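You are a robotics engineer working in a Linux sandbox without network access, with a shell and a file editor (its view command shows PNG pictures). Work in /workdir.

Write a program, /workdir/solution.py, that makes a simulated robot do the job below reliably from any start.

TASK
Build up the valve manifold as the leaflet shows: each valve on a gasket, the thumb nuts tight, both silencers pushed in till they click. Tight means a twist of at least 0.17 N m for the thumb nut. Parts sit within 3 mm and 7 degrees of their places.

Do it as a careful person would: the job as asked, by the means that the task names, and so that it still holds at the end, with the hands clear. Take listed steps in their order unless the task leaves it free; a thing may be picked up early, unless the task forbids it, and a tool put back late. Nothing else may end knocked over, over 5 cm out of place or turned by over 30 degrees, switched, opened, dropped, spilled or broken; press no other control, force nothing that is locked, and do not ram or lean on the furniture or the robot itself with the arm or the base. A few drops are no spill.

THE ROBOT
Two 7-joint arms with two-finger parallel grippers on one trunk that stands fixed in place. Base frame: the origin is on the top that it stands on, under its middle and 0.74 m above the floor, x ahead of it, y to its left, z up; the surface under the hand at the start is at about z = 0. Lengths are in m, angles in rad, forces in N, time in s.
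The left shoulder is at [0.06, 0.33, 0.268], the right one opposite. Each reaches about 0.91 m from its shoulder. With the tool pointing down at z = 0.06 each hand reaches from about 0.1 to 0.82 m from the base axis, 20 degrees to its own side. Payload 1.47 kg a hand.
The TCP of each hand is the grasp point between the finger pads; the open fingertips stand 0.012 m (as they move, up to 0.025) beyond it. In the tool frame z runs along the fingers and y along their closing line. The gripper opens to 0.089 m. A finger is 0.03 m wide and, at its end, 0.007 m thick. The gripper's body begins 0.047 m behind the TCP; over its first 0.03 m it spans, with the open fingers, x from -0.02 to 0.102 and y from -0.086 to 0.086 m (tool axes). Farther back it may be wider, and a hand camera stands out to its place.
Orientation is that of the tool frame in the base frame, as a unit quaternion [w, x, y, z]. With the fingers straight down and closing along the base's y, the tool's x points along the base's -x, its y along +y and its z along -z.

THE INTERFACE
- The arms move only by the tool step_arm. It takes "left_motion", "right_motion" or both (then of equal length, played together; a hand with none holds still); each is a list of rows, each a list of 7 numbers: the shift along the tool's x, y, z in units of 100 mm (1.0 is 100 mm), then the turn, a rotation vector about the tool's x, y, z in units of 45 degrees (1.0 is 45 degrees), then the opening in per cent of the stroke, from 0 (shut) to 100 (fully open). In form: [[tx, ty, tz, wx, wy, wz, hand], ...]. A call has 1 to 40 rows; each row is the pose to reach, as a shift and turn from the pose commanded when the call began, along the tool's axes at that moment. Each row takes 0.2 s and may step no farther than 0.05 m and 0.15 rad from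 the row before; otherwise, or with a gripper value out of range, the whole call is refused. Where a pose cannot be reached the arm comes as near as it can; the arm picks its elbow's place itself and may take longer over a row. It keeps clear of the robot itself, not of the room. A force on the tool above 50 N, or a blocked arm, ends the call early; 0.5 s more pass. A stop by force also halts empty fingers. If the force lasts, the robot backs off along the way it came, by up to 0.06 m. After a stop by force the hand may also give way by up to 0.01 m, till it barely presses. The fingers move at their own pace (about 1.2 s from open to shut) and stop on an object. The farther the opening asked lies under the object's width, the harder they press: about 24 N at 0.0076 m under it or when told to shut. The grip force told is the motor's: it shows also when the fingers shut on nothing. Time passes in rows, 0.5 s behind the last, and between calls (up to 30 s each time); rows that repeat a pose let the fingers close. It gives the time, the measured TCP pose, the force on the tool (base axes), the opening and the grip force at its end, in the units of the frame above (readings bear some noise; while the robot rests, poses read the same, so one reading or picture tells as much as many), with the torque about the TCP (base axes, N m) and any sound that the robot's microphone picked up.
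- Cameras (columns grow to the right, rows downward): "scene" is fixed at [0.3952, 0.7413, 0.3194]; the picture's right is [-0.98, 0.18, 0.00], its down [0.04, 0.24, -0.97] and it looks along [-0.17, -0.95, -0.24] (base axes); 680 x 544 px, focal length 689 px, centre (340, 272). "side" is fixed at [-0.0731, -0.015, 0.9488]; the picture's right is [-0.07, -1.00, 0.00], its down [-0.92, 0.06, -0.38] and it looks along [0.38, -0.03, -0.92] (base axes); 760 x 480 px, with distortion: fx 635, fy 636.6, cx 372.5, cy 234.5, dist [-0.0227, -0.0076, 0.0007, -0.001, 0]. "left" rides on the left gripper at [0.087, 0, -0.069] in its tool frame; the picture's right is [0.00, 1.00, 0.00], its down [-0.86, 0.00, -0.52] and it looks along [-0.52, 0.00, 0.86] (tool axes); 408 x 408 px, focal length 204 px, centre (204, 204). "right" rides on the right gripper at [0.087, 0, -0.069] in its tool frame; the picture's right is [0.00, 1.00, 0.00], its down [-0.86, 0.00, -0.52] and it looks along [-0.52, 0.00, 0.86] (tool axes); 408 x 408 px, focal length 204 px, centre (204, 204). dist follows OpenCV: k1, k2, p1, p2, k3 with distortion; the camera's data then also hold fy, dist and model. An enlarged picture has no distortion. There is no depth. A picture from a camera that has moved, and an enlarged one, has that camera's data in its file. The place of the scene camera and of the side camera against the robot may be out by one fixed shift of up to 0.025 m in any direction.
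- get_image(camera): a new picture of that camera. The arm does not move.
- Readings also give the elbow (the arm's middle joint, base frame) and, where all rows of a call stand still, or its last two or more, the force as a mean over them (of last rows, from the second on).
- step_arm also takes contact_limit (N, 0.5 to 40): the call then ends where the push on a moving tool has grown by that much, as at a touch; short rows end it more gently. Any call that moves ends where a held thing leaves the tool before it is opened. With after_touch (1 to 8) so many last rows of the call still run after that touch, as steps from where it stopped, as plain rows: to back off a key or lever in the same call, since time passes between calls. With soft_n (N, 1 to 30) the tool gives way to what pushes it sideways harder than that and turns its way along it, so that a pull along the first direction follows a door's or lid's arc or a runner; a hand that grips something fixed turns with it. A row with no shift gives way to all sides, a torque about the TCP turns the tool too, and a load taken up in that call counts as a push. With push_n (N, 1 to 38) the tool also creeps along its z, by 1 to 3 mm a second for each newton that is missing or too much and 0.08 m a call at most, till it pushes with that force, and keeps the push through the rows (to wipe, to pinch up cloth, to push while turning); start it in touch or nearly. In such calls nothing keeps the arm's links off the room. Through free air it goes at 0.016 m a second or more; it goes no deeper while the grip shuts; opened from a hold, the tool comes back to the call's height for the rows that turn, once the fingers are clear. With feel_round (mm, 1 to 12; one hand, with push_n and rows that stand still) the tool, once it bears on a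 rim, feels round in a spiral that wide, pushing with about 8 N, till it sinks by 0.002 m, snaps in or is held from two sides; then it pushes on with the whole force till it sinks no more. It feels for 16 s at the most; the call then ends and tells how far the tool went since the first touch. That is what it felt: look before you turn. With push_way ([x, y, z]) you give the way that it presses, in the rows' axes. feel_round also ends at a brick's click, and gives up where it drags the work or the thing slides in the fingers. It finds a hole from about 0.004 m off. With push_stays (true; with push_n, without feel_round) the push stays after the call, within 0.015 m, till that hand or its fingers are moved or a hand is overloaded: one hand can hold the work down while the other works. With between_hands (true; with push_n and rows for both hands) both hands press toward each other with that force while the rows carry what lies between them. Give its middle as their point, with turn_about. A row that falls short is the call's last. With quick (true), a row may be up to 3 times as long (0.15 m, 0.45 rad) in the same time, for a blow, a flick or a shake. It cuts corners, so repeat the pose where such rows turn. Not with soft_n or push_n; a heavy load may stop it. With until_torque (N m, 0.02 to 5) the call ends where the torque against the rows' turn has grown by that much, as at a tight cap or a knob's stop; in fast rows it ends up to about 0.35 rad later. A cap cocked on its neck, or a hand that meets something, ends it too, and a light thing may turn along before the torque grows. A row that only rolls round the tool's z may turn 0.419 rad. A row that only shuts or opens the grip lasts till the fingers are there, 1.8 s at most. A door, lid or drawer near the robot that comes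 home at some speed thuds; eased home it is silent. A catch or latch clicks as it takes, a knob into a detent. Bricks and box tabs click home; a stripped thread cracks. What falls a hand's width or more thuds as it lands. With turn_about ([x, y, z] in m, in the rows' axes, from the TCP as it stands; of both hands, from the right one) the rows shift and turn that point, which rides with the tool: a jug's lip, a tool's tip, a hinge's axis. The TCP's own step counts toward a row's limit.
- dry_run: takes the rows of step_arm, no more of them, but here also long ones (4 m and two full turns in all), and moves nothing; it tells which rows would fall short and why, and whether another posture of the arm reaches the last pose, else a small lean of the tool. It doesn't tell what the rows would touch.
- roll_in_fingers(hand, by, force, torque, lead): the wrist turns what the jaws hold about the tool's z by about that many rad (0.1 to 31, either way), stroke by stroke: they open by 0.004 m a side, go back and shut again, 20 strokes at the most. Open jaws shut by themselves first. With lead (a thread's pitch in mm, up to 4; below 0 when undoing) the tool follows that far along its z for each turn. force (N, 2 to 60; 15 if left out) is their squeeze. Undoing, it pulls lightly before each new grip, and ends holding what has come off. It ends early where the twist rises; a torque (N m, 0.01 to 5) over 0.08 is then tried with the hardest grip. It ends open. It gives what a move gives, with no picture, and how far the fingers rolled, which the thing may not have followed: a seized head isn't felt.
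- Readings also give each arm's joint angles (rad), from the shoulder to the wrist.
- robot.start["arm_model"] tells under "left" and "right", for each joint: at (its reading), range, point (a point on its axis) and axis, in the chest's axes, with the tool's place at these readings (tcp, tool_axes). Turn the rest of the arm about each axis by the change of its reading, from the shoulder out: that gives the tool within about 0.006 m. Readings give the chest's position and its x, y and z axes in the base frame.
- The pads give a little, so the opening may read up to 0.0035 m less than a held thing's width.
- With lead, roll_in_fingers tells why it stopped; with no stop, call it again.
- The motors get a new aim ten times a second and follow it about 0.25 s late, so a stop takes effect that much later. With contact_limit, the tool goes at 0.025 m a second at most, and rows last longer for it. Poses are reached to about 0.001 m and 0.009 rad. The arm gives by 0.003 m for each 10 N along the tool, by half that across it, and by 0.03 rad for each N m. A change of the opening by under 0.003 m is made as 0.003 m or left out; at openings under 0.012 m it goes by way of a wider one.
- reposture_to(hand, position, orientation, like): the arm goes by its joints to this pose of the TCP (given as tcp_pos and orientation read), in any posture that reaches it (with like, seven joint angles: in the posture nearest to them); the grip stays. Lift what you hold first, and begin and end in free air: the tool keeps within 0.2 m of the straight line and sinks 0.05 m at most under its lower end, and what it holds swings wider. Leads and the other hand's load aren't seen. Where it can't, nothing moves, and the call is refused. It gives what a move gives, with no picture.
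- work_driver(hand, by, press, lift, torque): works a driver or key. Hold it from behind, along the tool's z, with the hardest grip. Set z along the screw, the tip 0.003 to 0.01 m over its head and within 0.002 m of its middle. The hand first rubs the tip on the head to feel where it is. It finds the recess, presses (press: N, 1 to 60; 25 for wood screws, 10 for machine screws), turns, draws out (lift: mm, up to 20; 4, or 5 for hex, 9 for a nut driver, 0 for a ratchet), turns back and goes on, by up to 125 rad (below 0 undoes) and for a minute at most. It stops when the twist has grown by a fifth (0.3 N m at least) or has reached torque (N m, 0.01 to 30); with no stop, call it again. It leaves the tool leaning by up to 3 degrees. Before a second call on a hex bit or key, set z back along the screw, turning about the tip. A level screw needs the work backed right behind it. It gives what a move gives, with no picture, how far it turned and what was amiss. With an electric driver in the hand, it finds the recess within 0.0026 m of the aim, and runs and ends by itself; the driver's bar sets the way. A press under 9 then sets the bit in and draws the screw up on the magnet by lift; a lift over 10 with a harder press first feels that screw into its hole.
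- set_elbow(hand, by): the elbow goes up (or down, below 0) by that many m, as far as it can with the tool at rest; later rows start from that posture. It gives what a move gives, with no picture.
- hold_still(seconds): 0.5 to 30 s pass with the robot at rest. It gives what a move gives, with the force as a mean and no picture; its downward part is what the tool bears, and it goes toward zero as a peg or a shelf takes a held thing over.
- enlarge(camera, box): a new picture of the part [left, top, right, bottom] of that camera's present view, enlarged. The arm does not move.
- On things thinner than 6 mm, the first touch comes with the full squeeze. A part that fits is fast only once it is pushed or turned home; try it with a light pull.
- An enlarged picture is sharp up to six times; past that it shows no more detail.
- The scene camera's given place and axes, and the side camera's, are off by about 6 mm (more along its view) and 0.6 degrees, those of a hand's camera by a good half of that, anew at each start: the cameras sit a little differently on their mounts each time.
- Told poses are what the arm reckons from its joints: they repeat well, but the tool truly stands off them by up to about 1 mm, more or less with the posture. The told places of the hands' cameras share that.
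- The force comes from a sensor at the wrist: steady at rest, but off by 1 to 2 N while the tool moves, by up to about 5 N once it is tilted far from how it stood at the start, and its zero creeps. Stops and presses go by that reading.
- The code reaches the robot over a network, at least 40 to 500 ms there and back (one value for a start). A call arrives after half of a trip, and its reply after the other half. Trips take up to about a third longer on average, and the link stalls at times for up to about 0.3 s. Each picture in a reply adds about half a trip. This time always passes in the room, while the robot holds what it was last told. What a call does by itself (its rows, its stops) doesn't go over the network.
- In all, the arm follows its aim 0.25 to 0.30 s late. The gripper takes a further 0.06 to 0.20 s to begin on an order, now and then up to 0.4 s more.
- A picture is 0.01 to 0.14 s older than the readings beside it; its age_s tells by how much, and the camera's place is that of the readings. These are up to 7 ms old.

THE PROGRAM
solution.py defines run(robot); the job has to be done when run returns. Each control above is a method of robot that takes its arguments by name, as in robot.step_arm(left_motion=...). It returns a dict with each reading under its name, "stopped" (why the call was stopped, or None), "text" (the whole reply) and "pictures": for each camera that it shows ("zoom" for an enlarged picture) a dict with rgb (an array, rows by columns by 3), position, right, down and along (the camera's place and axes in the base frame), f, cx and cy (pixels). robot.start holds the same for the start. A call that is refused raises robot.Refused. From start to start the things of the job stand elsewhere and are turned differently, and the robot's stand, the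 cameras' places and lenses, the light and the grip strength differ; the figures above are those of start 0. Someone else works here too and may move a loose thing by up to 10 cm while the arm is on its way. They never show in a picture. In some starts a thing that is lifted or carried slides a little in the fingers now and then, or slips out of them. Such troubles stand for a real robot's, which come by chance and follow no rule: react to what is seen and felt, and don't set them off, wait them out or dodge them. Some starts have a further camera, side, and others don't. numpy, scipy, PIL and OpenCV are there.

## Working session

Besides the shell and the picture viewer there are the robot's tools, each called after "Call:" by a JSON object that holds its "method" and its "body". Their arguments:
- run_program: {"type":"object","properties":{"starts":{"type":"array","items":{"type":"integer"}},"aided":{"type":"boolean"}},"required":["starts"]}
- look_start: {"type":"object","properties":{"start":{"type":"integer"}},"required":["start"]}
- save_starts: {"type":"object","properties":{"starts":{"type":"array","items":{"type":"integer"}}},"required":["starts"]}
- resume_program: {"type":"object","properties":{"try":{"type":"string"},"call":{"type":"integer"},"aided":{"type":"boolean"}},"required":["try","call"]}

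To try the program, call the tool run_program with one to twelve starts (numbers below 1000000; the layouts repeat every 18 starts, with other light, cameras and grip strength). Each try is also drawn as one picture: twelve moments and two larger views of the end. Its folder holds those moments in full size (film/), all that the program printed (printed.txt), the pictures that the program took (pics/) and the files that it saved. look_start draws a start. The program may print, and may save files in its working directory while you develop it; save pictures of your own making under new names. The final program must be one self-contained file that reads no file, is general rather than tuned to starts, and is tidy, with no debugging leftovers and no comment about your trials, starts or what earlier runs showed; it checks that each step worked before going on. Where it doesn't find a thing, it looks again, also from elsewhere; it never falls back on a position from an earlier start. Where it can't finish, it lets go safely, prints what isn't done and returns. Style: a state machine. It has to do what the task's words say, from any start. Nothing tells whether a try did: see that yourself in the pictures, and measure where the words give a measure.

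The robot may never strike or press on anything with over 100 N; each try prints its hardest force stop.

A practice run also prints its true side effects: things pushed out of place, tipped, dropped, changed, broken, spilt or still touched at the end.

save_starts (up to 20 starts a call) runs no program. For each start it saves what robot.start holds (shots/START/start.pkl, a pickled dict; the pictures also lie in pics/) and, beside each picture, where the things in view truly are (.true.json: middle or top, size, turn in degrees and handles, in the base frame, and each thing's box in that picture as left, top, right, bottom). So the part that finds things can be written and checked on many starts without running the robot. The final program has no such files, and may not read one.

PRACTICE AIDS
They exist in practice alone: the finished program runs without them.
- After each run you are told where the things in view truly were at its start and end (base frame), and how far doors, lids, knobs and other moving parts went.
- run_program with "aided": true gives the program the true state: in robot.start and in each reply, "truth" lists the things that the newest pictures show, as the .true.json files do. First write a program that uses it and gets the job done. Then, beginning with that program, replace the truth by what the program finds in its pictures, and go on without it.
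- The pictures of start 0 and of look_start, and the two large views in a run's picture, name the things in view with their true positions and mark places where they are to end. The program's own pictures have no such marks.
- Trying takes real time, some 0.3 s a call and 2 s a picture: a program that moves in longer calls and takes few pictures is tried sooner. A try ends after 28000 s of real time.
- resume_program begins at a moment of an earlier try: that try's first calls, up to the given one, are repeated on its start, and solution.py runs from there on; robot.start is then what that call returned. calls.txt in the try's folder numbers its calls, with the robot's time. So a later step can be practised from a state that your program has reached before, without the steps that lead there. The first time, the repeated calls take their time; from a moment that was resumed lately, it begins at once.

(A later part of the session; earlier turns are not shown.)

Call:
{"method": "run_program", "body": {"starts": [171,172,173,174,175,176,177,178,179]}}

```text
start 171: the program ran to its end; ended at 1179 s after 820 calls; force stops 0; side effects: none; picture: runs/061_start171/film.png
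truly, at the start (base frame, m): valve gasket middle [0.268, 0.276, 0.019], turned -90.0 degrees; solenoid valve middle [0.367, 0.168, 0.019], turned -90.0 degrees; valve gasket middle [0.268, 0.222, 0.019], turned -90.0 degrees; solenoid valve middle [0.367, 0.276, 0.019], turned -90.0 degrees; valve gasket middle [0.268, 0.168, 0.019], turned -90.0 degrees; solenoid valve middle [0.367, 0.222, 0.019], turned -90.0 degrees; thumb nut middle [0.292, -0.258, 0.013], turned -151.0 degrees; thumb nut middle [0.268, -0.302, 0.013], turned 90.0 degrees; thumb nut middle [0.268, -0.356, 0.013], turned 90.0 degrees; silencer middle [0.338, -0.272, 0.033], turned 90.0 degrees; silencer middle [0.336, -0.313, 0.013], turned 25.0 degrees; leaflet middle [0.544, -0.083, 0.133], turned -89.0 degrees; yellow parts tray middle [0.303, -0.302, 0.011], turned -90.0 degrees; valve manifold middle [0.303, -0.04, 0.038], turned -90.0 degrees; grey valve tray middle [0.323, 0.222, 0.009], turned -90.0 degrees; folded blue t-shirt middle [0.553, -0.533, 0.031], turned -89.0 degrees
truly, at the end (base frame, m): valve gasket middle [0.303, -0.09, 0.034], turned -90.0 degrees; solenoid valve middle [0.315, 0.009, 0.05], turned -90.0 degrees; valve gasket middle [0.303, -0.04, 0.034], turned -90.0 degrees; solenoid valve middle [0.314, -0.04, 0.05], turned -90.0 degrees; valve gasket middle [0.303, 0.01, 0.034], turned -90.0 degrees; solenoid valve middle [0.314, -0.09, 0.05], turned -90.0 degrees; thumb nut middle [0.303, 0.01, 0.072], turned -135.0 degrees; thumb nut middle [0.303, -0.09, 0.072], turned 101.0 degrees; thumb nut middle [0.303, -0.04, 0.072], turned 126.0 degrees; silencer middle [0.303, 0.064, 0.044], turned 139.0 degrees; silencer middle [0.303, -0.144, 0.044], turned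 11.0 degrees; orange t-shirt middle [0.302, 0.491, 0.04], its own corners (two of the hem, then the upper outer ends) [[0.346, 0.432, 0.006], [0.298, 0.468, 0.005], [0.308, 0.59, 0.005], [0.385, 0.452, 0.005]], the middle of its top edge [0.295, 0.516, 0.061], 17% lying open; blue t-shirt middle [0.302, -0.569, 0.04], its own corners (two of the hem, then the upper outer ends) [[0.347, -0.628, 0.006], [0.298, -0.592, 0.005], [0.309, -0.47, 0.005], [0.385, -0.608, 0.005]], the middle of its top edge [0.295, -0.544, 0.061], 17% lying open; shirt basket middle [0.3, 0.495, 0.025], turned -90.0 degrees; shirt basket middle [0.3, -0.565, 0.025], turned -90.0 degrees; yellow parts tray middle [0.303, -0.302, 0.011], turned -90.0 degrees
The manifold is built.

start 172: the program ran to its end; ended at 1243 s after 852 calls; force stops 0; side effects: none; picture: runs/061_start172/film.png
truly, at the start (base frame, m): valve gasket middle [0.268, 0.376, 0.019], turned -90.0 degrees; solenoid valve middle [0.367, 0.268, 0.019], turned -90.0 degrees; valve gasket middle [0.268, 0.322, 0.019], turned -90.0 degrees; solenoid valve middle [0.367, 0.376, 0.019], turned -90.0 degrees; valve gasket middle [0.268, 0.268, 0.019], turned -90.0 degrees; solenoid valve middle [0.367, 0.322, 0.019], turned -90.0 degrees; thumb nut middle [0.282, -0.157, 0.013], turned -172.0 degrees; thumb nut middle [0.268, -0.202, 0.013], turned 90.0 degrees; thumb nut middle [0.268, -0.256, 0.013], turned 90.0 degrees; silencer middle [0.343, -0.146, 0.013], turned -56.0 degrees; silencer middle [0.349, -0.253, 0.013], turned 41.0 degrees; leaflet middle [0.538, 0.06, 0.133], turned -90.0 degrees; yellow parts tray middle [0.303, -0.202, 0.011], turned -90.0 degrees; valve manifold middle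 [0.303, 0.06, 0.038], turned -90.0 degrees; grey valve tray middle [0.323, 0.322, 0.009], turned -90.0 degrees; folded blue t-shirt middle [0.553, -0.433, 0.031], turned -89.0 degrees
truly, at the end (base frame, m): valve gasket middle [0.303, 0.06, 0.034], turned -89.0 degrees; solenoid valve middle [0.314, 0.11, 0.05], turned -90.0 degrees; valve gasket middle [0.303, 0.011, 0.034], turned -90.0 degrees; solenoid valve middle [0.315, 0.06, 0.05], turned -90.0 degrees; valve gasket middle [0.304, 0.11, 0.034], turned -91.0 degrees; solenoid valve middle [0.314, 0.01, 0.05], turned -90.0 degrees; thumb nut middle [0.303, 0.11, 0.072], turned -131.0 degrees; thumb nut middle [0.303, 0.06, 0.072], turned 84.0 degrees; thumb nut middle [0.303, 0.01, 0.072], turned 95.0 degrees; silencer middle [0.303, 0.164, 0.044], turned -21.0 degrees; silencer middle [0.303, -0.044, 0.044], turned -21.0 degrees; blue t-shirt middle [0.302, -0.469, 0.04], its own corners (two of the hem, then the upper outer ends) [[0.346, -0.528, 0.006], [0.298, -0.492, 0.005], [0.309, -0.37, 0.005], [0.385, -0.508, 0.005]], the middle of its top edge [0.295, -0.444, 0.061], 17% lying open; shirt basket middle [0.3, -0.465, 0.025], turned -90.0 degrees; orange t-shirt middle [0.302, 0.591, 0.04], its own corners (two of the hem, then the upper outer ends) [[0.346, 0.532, 0.006], [0.298, 0.568, 0.005], [0.309, 0.69, 0.005], [0.385, 0.552, 0.005]], the middle of its top edge [0.295, 0.616, 0.061], 17% lying open; grey valve tray middle [0.323, 0.322, 0.009], turned -90.0 degrees; shirt basket middle [0.3, 0.595, 0.025], turned -90.0 degrees
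The manifold is built.

start 173: the program ran to its end; ended at 1338 s after 848 calls; force stops 0; side effects: none; picture: runs/061_start173/film.png
truly, at the start (base frame, m): valve gasket middle [0.268, 0.176, 0.019], turned -90.0 degrees; solenoid valve middle [0.367, 0.068, 0.019], turned -90.0 degrees; valve gasket middle [0.268, 0.122, 0.019], turned -90.0 degrees; solenoid valve middle [0.367, 0.176, 0.019], turned -90.0 degrees; valve gasket middle [0.268, 0.068, 0.019], turned -90.0 degrees; solenoid valve middle [0.36, 0.111, 0.019], turned 88.0 degrees; thumb nut middle [0.268, -0.348, 0.013], turned 90.0 degrees; thumb nut middle [0.268, -0.402, 0.013], turned 90.0 degrees; thumb nut middle [0.268, -0.456, 0.013], turned 90.0 degrees; silencer middle [0.302, -0.355, 0.013], turned -167.0 degrees; silencer middle [0.344, -0.411, 0.013], turned -50.0 degrees; blue t-shirt middle [0.302, -0.669, 0.04], its own corners (two of the hem, then the upper outer ends) [[0.346, -0.728, 0.006], [0.298, -0.692, 0.005], [0.309, -0.57, 0.005], [0.385, -0.708, 0.005]], the middle of its top edge [0.295, -0.644, 0.061], 17% lying open; shirt basket middle [0.3, -0.665, 0.025], turned -90.0 degrees; leaflet middle [0.538, -0.14, 0.133], turned -90.0 degrees; valve manifold middle [0.303, -0.14, 0.038], turned -90.0 degrees; grey valve tray middle [0.323, 0.122, 0.009], turned -90.0 degrees
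truly, at the end (base frame, m): valve gasket middle [0.303, -0.19, 0.034], turned -90.0 degrees; solenoid valve middle [0.315, -0.09, 0.05], turned -90.0 degrees; valve gasket middle [0.303, -0.09, 0.034], turned -90.0 degrees; solenoid valve middle [0.314, -0.14, 0.05], turned -90.0 degrees; valve gasket middle [0.303, -0.14, 0.034], turned -90.0 degrees; solenoid valve middle [0.313, -0.19, 0.05], turned -90.0 degrees; thumb nut middle [0.303, -0.19, 0.072], turned 115.0 degrees; thumb nut middle [0.303, -0.14, 0.072], turned 124.0 degrees; thumb nut middle [0.303, -0.09, 0.072], turned 143.0 degrees; silencer middle [0.303, -0.036, 0.044], turned 105.0 degrees; silencer middle [0.303, -0.244, 0.044], turned -3.0 degrees; orange t-shirt middle [0.302, 0.391, 0.04], its own corners (two of the hem, then the upper outer ends) [[0.346, 0.332, 0.006], [0.298, 0.368, 0.005], [0.309, 0.49, 0.005], [0.385, 0.352, 0.005]], the middle of its top edge [0.295, 0.416, 0.061], 17% lying open; shirt basket middle [0.3, 0.395, 0.025], turned -90.0 degrees; yellow parts tray middle [0.303, -0.402, 0.011], turned -90.0 degrees; blue t-shirt middle [0.302, -0.669, 0.04], its own corners (two of the hem, then the upper outer ends) [[0.346, -0.728, 0.006], [0.298, -0.692, 0.005], [0.309, -0.57, 0.005], [0.385, -0.708, 0.005]], the middle of its top edge [0.295, -0.644, 0.061], 17% lying open; shirt basket middle [0.3, -0.665, 0.025], turned -90.0 degrees
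The manifold is built.

start 174: the program ran to its end; ended at 1305 s after 862 calls; force stops 0; side effects: none; picture: runs/061_start174/film.png
truly, at the start (base frame, m): valve gasket middle [0.268, 0.176, 0.019], turned -90.0 degrees; solenoid valve middle [0.367, 0.068, 0.019], turned -90.0 degrees; valve gasket middle [0.268, 0.122, 0.019], turned -90.0 degrees; solenoid valve middle [0.367, 0.176, 0.019], turned -90.0 degrees; valve gasket middle [0.268, 0.068, 0.019], turned -90.0 degrees; solenoid valve middle [0.367, 0.122, 0.019], turned -90.0 degrees; thumb nut middle [0.309, -0.359, 0.013], turned -130.0 degrees; thumb nut middle [0.311, -0.414, 0.013], turned 130.0 degrees; thumb nut middle [0.268, -0.456, 0.013], turned 90.0 degrees; silencer middle [0.35, -0.346, 0.014], turned 177.0 degrees; silencer middle [0.341, -0.456, 0.013], turned 133.0 degrees; leaflet middle [0.541, -0.116, 0.133], turned -90.0 degrees; yellow parts tray middle [0.303, -0.402, 0.011], turned -90.0 degrees; grey valve tray middle [0.323, 0.122, 0.009], turned -90.0 degrees; valve manifold middle [0.303, -0.14, 0.038], turned -90.0 degrees; blue t-shirt middle [0.302, -0.669, 0.04], its own corners (two of the hem, then the upper outer ends) [[0.347, -0.728, 0.006], [0.299, -0.692, 0.005], [0.309, -0.57, 0.005], [0.385, -0.708, 0.005]], the middle of its top edge [0.295, -0.644, 0.061], 17% lying open
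truly, at the end (base frame, m): valve gasket middle [0.303, -0.189, 0.034], turned -90.0 degrees; solenoid valve middle [0.314, -0.09, 0.05], turned -90.0 degrees; valve gasket middle [0.303, -0.139, 0.034], turned -90.0 degrees; solenoid valve middle [0.314, -0.14, 0.05], turned -90.0 degrees; valve gasket middle [0.303, -0.09, 0.034], turned -90.0 degrees; solenoid valve middle [0.314, -0.19, 0.05], turned -90.0 degrees; thumb nut middle [0.303, -0.19, 0.072], turned -141.0 degrees; thumb nut middle [0.303, -0.09, 0.072], turned 161.0 degrees; thumb nut middle [0.303, -0.14, 0.072], turned 129.0 degrees; silencer middle [0.303, -0.244, 0.044], turned 9.0 degrees; silencer middle [0.303, -0.036, 0.044], turned -1.0 degrees; orange t-shirt middle [0.302, 0.391, 0.04], its own corners (two of the hem, then the upper outer ends) [[0.346, 0.332, 0.006], [0.298, 0.368, 0.005], [0.308, 0.49, 0.005], [0.385, 0.352, 0.005]], the middle of its top edge [0.295, 0.416, 0.061], 17% lying open; shirt basket middle [0.3, 0.395, 0.025], turned -90.0 degrees; yellow parts tray middle [0.302, -0.402, 0.011], turned -90.0 degrees; blue t-shirt middle [0.302, -0.669, 0.04], its own corners (two of the hem, then the upper outer ends) [[0.347, -0.728, 0.006], [0.299, -0.692, 0.005], [0.309, -0.57, 0.005], [0.385, -0.708, 0.005]], the middle of its top edge [0.295, -0.644, 0.061], 17% lying open; shirt basket middle [0.3, -0.665, 0.025], turned -90.0 degrees
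The manifold is built.

start 175: the program ran to its end; ended at 1552 s after 849 calls; force stops 0; side effects: none; picture: runs/061_start175/film.png
truly, at the start (base frame, m): valve gasket middle [0.255, 0.324, 0.019], turned -87.0 degrees; solenoid valve middle [0.36, 0.222, 0.019], turned -87.0 degrees; valve gasket middle [0.258, 0.27, 0.019], turned -87.0 degrees; solenoid valve middle [0.354, 0.33, 0.019], turned -87.0 degrees; valve gasket middle [0.261, 0.217, 0.019], turned -87.0 degrees; solenoid valve middle [0.357, 0.276, 0.019], turned -87.0 degrees; thumb nut middle [0.268, -0.198, 0.013], turned 90.0 degrees; thumb nut middle [0.268, -0.252, 0.013], turned 90.0 degrees; thumb nut middle [0.268, -0.306, 0.013], turned 90.0 degrees; silencer middle [0.324, -0.204, 0.013], turned -17.0 degrees; silencer middle [0.338, -0.282, 0.033], turned 90.0 degrees; leaflet middle [0.547, 0.037, 0.133], turned -87.0 degrees; yellow parts tray middle [0.303, -0.252, 0.011], turned -90.0 degrees; grey valve tray middle [0.313, 0.273, 0.009], turned -87.0 degrees; valve manifold middle [0.303, 0.01, 0.038], turned -90.0 degrees; folded blue t-shirt middle [0.553, -0.483, 0.031], turned -89.0 degrees
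truly, at the end (base frame, m): valve gasket middle [0.303, -0.04, 0.034], turned -90.0 degrees; solenoid valve middle [0.314, 0.059, 0.05], turned -91.0 degrees; valve gasket middle [0.302, 0.009, 0.034], turned -90.0 degrees; solenoid valve middle [0.314, 0.009, 0.05], turned -90.0 degrees; valve gasket middle [0.303, 0.06, 0.034], turned -89.0 degrees; solenoid valve middle [0.314, -0.04, 0.05], turned -90.0 degrees; thumb nut middle [0.303, 0.06, 0.072], turned 94.0 degrees; thumb nut middle [0.303, 0.01, 0.072], turned 94.0 degrees; thumb nut middle [0.303, -0.04, 0.072], turned 102.0 degrees; silencer middle [0.302, -0.094, 0.044], turned 3.0 degrees; silencer middle [0.303, 0.114, 0.044], turned 138.0 degrees; blue t-shirt middle [0.302, -0.519, 0.04], its own corners (two of the hem, then the upper outer ends) [[0.347, -0.578, 0.006], [0.298, -0.542, 0.005], [0.309, -0.42, 0.005], [0.385, -0.558, 0.005]], the middle of its top edge [0.295, -0.494, 0.061], 17% lying open; orange t-shirt middle [0.301, 0.541, 0.04], its own corners (two of the hem, then the upper outer ends) [[0.346, 0.482, 0.006], [0.298, 0.518, 0.005], [0.308, 0.64, 0.005], [0.385, 0.502, 0.005]], the middle of its top edge [0.295, 0.566, 0.061], 17% lying open; shirt basket middle [0.3, -0.515, 0.025], turned -90.0 degrees; shirt basket middle [0.3, 0.545, 0.025], turned -90.0 degrees; grey valve tray middle [0.313, 0.273, 0.009], turned -87.0 degrees
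The manifold is built.

start 176: the program ran to its end; ended at 1487 s after 848 calls; force stops 0; side effects: none; picture: runs/061_start176/film.png
truly, at the start (base frame, m): valve gasket middle [0.256, 0.224, 0.019], turned -90.0 degrees; solenoid valve middle [0.354, 0.115, 0.019], turned -90.0 degrees; valve gasket middle [0.256, 0.17, 0.019], turned -90.0 degrees; solenoid valve middle [0.355, 0.223, 0.019], turned -90.0 degrees; valve gasket middle [0.255, 0.116, 0.019], turned -90.0 degrees; solenoid valve middle [0.355, 0.169, 0.019], turned -90.0 degrees; thumb nut middle [0.274, -0.303, 0.013], turned 99.0 degrees; thumb nut middle [0.282, -0.357, 0.013], turned 99.0 degrees; thumb nut middle [0.29, -0.41, 0.013], turned 99.0 degrees; silencer middle [0.322, -0.306, 0.013], turned -78.0 degrees; silencer middle [0.332, -0.404, 0.013], turned -118.0 degrees; leaflet middle [0.545, -0.088, 0.133], turned -93.0 degrees; yellow parts tray middle [0.317, -0.352, 0.011], turned -81.0 degrees; valve manifold middle [0.303, -0.09, 0.038], turned -90.0 degrees; grey valve tray middle [0.311, 0.17, 0.009], turned -90.0 degrees; blue t-shirt middle [0.302, -0.619, 0.04], its own corners (two of the hem, then the upper outer ends) [[0.347, -0.678, 0.006], [0.299, -0.642, 0.005], [0.309, -0.52, 0.005], [0.385, -0.658, 0.005]], the middle of its top edge [0.295, -0.594, 0.061], 17% lying open
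truly, at the end (base frame, m): valve gasket middle [0.303, -0.14, 0.034], turned -90.0 degrees; solenoid valve middle [0.315, -0.04, 0.05], turned -90.0 degrees; valve gasket middle [0.303, -0.091, 0.034], turned -91.0 degrees; solenoid valve middle [0.315, -0.09, 0.05], turned -90.0 degrees; valve gasket middle [0.303, -0.04, 0.034], turned -90.0 degrees; solenoid valve middle [0.315, -0.14, 0.05], turned -90.0 degrees; thumb nut middle [0.303, -0.14, 0.072], turned 106.0 degrees; thumb nut middle [0.303, -0.09, 0.072], turned 127.0 degrees; thumb nut middle [0.303, -0.04, 0.072], turned 138.0 degrees; silencer middle [0.303, -0.194, 0.044], turned -22.0 degrees; silencer middle [0.303, 0.014, 0.044], turned 92.0 degrees; orange t-shirt middle [0.302, 0.441, 0.04], its own corners (two of the hem, then the upper outer ends) [[0.346, 0.382, 0.006], [0.298, 0.418, 0.005], [0.308, 0.54, 0.005], [0.385, 0.402, 0.005]], the middle of its top edge [0.295, 0.466, 0.061], 17% lying open; shirt basket middle [0.3, 0.445, 0.025], turned -90.0 degrees; yellow parts tray middle [0.317, -0.352, 0.011], turned -81.0 degrees; blue t-shirt middle [0.302, -0.619, 0.04], its own corners (two of the hem, then the upper outer ends) [[0.347, -0.678, 0.006], [0.299, -0.642, 0.005], [0.309, -0.52, 0.005], [0.385, -0.658, 0.005]], the middle of its top edge [0.295, -0.594, 0.061], 17% lying open; shirt basket middle [0.3, -0.615, 0.025], turned -90.0 degrees
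The manifold is built.

start 177: the program ran to its end; ended at 1427 s after 891 calls; force stops 0; side effects: none; picture: runs/061_start177/film.png
truly, at the start (base frame, m): valve gasket middle [0.258, 0.27, 0.019], turned -90.0 degrees; solenoid valve middle [0.357, 0.163, 0.019], turned -90.0 degrees; valve gasket middle [0.258, 0.216, 0.019], turned -90.0 degrees; solenoid valve middle [0.357, 0.271, 0.019], turned -90.0 degrees; valve gasket middle [0.258, 0.162, 0.019], turned -90.0 degrees; solenoid valve middle [0.357, 0.217, 0.019], turned -90.0 degrees; thumb nut middle [0.268, -0.248, 0.013], turned 90.0 degrees; thumb nut middle [0.268, -0.302, 0.013], turned 90.0 degrees; thumb nut middle [0.258, -0.36, 0.013], turned 35.0 degrees; silencer middle [0.316, -0.273, 0.013], turned 142.0 degrees; silencer middle [0.333, -0.351, 0.013], turned 110.0 degrees; leaflet middle [0.537, -0.034, 0.133], turned -89.0 degrees; valve manifold middle [0.303, -0.04, 0.038], turned -90.0 degrees; grey valve tray middle [0.313, 0.217, 0.009], turned -90.0 degrees; yellow parts tray middle [0.303, -0.302, 0.011], turned -90.0 degrees
truly, at the end (base frame, m): valve gasket middle [0.302, -0.09, 0.034], turned -88.0 degrees; solenoid valve middle [0.313, 0.011, 0.05], turned -89.0 degrees; valve gasket middle [0.302, -0.04, 0.034], turned -90.0 degrees; solenoid valve middle [0.313, -0.039, 0.05], turned -89.0 degrees; valve gasket middle [0.303, 0.01, 0.034], turned -90.0 degrees; solenoid valve middle [0.314, -0.09, 0.05], turned -90.0 degrees; thumb nut middle [0.303, 0.01, 0.072], turned 53.0 degrees; thumb nut middle [0.303, -0.04, 0.072], turned 98.0 degrees; thumb nut middle [0.303, -0.09, 0.072], turned 55.0 degrees; silencer middle [0.302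, -0.144, 0.044], turned 11.0 degrees; silencer middle [0.303, 0.064, 0.044], turned 93.0 degrees; orange t-shirt middle [0.302, 0.491, 0.04], its own corners (two of the hem, then the upper outer ends) [[0.346, 0.432, 0.006], [0.298, 0.468, 0.005], [0.308, 0.59, 0.005], [0.385, 0.452, 0.005]], the middle of its top edge [0.295, 0.516, 0.061], 17% lying open; blue t-shirt middle [0.302, -0.569, 0.04], its own corners (two of the hem, then the upper outer ends) [[0.347, -0.628, 0.006], [0.298, -0.592, 0.005], [0.309, -0.47, 0.005], [0.385, -0.608, 0.005]], the middle of its top edge [0.295, -0.544, 0.061], 17% lying open; shirt basket middle [0.3, 0.495, 0.025], turned -90.0 degrees; shirt basket middle [0.3, -0.565, 0.025], turned -90.0 degrees; yellow parts tray middle [0.303, -0.302, 0.011], turned -90.0 degrees
CARRY: the right hand was stopped: stopped in row 2 (right hand): the held thing left the tool; the commanded pose is now the measured one
The manifold is built.

start 178: the program ran to its end; ended at 1387 s after 858 calls; force stops 0; side effects: none; picture: runs/061_start178/film.png
truly, at the start (base frame, m): valve gasket middle [0.268, 0.326, 0.019], turned -90.0 degrees; solenoid valve middle [0.367, 0.218, 0.019], turned -90.0 degrees; valve gasket middle [0.268, 0.272, 0.019], turned -90.0 degrees; solenoid valve middle [0.367, 0.326, 0.019], turned -90.0 degrees; valve gasket middle [0.268, 0.218, 0.019], turned -90.0 degrees; solenoid valve middle [0.367, 0.272, 0.019], turned -90.0 degrees; thumb nut middle [0.257, -0.211, 0.013], turned 88.0 degrees; thumb nut middle [0.255, -0.265, 0.013], turned 88.0 degrees; thumb nut middle [0.303, -0.303, 0.013], turned -30.0 degrees; silencer middle [0.32, -0.215, 0.013], turned 97.0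 degrees; silencer middle [0.33, -0.257, 0.013], turned -59.0 degrees; leaflet middle [0.538, 0.01, 0.133], turned -90.0 degrees; grey valve tray middle [0.323, 0.272, 0.009], turned -90.0 degrees; valve manifold middle [0.303, 0.01, 0.038], turned -90.0 degrees; yellow parts tray middle [0.29, -0.267, 0.011], turned -92.0 degrees; orange t-shirt middle [0.302, 0.541, 0.04], its own corners (two of the hem, then the upper outer ends) [[0.346, 0.482, 0.006], [0.298, 0.518, 0.005], [0.309, 0.64, 0.005], [0.385, 0.502, 0.005]], the middle of its top edge [0.295, 0.566, 0.061], 17% lying open
truly, at the end (base frame, m): valve gasket middle [0.303, -0.04, 0.034], turned -90.0 degrees; solenoid valve middle [0.314, 0.061, 0.05], turned -89.0 degrees; valve gasket middle [0.302, 0.011, 0.034], turned -87.0 degrees; solenoid valve middle [0.313, 0.01, 0.05], turned -90.0 degrees; valve gasket middle [0.303, 0.06, 0.034], turned -89.0 degrees; solenoid valve middle [0.313, -0.04, 0.05], turned -90.0 degrees; thumb nut middle [0.303, 0.01, 0.072], turned 82.0 degrees; thumb nut middle [0.303, -0.04, 0.072], turned 93.0 degrees; thumb nut middle [0.303, 0.06, 0.072], turned 0.0 degrees; silencer middle [0.303, 0.114, 0.044], turned 62.0 degrees; silencer middle [0.303, -0.094, 0.044], turned -66.0 degrees; blue t-shirt middle [0.302, -0.519, 0.04], its own corners (two of the hem, then the upper outer ends) [[0.346, -0.578, 0.006], [0.298, -0.542, 0.005], [0.309, -0.42, 0.005], [0.385, -0.558, 0.005]], the middle of its top edge [0.295, -0.494, 0.061], 17% lying open; orange t-shirt middle [0.302, 0.541, 0.04], its own corners (two of the hem, then the upper outer ends) [[0.346, 0.482, 0.006], [0.298, 0.518, 0.005], [0.309, 0.64, 0.005], [0.385, 0.502, 0.005]], the middle of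 its top edge [0.295, 0.566, 0.061], 17% lying open; shirt basket middle [0.3, -0.515, 0.025], turned -90.0 degrees; shirt basket middle [0.3, 0.545, 0.025], turned -90.0 degrees; grey valve tray middle [0.323, 0.272, 0.009], turned -90.0 degrees
The manifold is built.

start 179: the program ran to its end; ended at 1523 s after 840 calls; force stops 0; side effects: none; picture: runs/061_start179/film.png
truly, at the start (base frame, m): valve gasket middle [0.264, 0.176, 0.019], turned -92.0 degrees; solenoid valve middle [0.36, 0.065, 0.019], turned -92.0 degrees; valve gasket middle [0.262, 0.123, 0.019], turned -92.0 degrees; solenoid valve middle [0.363, 0.173, 0.019], turned -92.0 degrees; valve gasket middle [0.261, 0.069, 0.019], turned -92.0 degrees; solenoid valve middle [0.361, 0.119, 0.019], turned -92.0 degrees; thumb nut middle [0.257, -0.349, 0.013], turned 89.0 degrees; thumb nut middle [0.256, -0.403, 0.013], turned 89.0 degrees; thumb nut middle [0.255, -0.457, 0.013], turned 89.0 degrees; silencer middle [0.294, -0.345, 0.013], turned 138.0 degrees; silencer middle [0.304, -0.44, 0.013], turned 63.0 degrees; leaflet middle [0.538, -0.14, 0.133], turned -90.0 degrees; valve manifold middle [0.303, -0.14, 0.038], turned -90.0 degrees; grey valve tray middle [0.317, 0.121, 0.009], turned -92.0 degrees; blue t-shirt middle [0.302, -0.669, 0.04], its own corners (two of the hem, then the upper outer ends) [[0.347, -0.728, 0.006], [0.299, -0.692, 0.005], [0.309, -0.57, 0.005], [0.385, -0.708, 0.005]], the middle of its top edge [0.295, -0.644, 0.061], 17% lying open; shirt basket middle [0.3, -0.665, 0.025], turned -90.0 degrees
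truly, at the end (base frame, m): valve gasket middle [0.303, -0.19, 0.034], turned -91.0 degrees; solenoid valve middle [0.314, -0.09, 0.05], turned -90.0 degrees; valve gasket middle [0.302, -0.14, 0.034], turned -91.0 degrees; solenoid valve middle [0.313, -0.139, 0.05], turned -91.0 degrees; valve gasket middle [0.303, -0.09, 0.034], turned -90.0 degrees; solenoid valve middle [0.314, -0.19, 0.05], turned -91.0 degrees; thumb nut middle [0.303, -0.19, 0.072], turned 78.0 degrees; thumb nut middle [0.303, -0.14, 0.072], turned 116.0 degrees; thumb nut middle [0.303, -0.09, 0.072], turned 121.0 degrees; silencer middle [0.303, -0.036, 0.044], turned 39.0 degrees; silencer middle [0.303, -0.244, 0.044], turned -67.0 degrees; orange t-shirt middle [0.302, 0.391, 0.04], its own corners (two of the hem, then the upper outer ends) [[0.346, 0.332, 0.006], [0.298, 0.368, 0.005], [0.308, 0.49, 0.005], [0.385, 0.352, 0.005]], the middle of its top edge [0.295, 0.416, 0.061], 17% lying open; shirt basket middle [0.3, 0.395, 0.025], turned -90.0 degrees; yellow parts tray middle [0.291, -0.404, 0.011], turned -91.0 degrees; blue t-shirt middle [0.302, -0.669, 0.04], its own corners (two of the hem, then the upper outer ends) [[0.347, -0.728, 0.006], [0.299, -0.692, 0.005], [0.309, -0.57, 0.005], [0.385, -0.708, 0.005]], the middle of its top edge [0.295, -0.644, 0.061], 17% lying open; shirt basket middle [0.3, -0.665, 0.025], turned -90.0 degrees
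The manifold is built.
```

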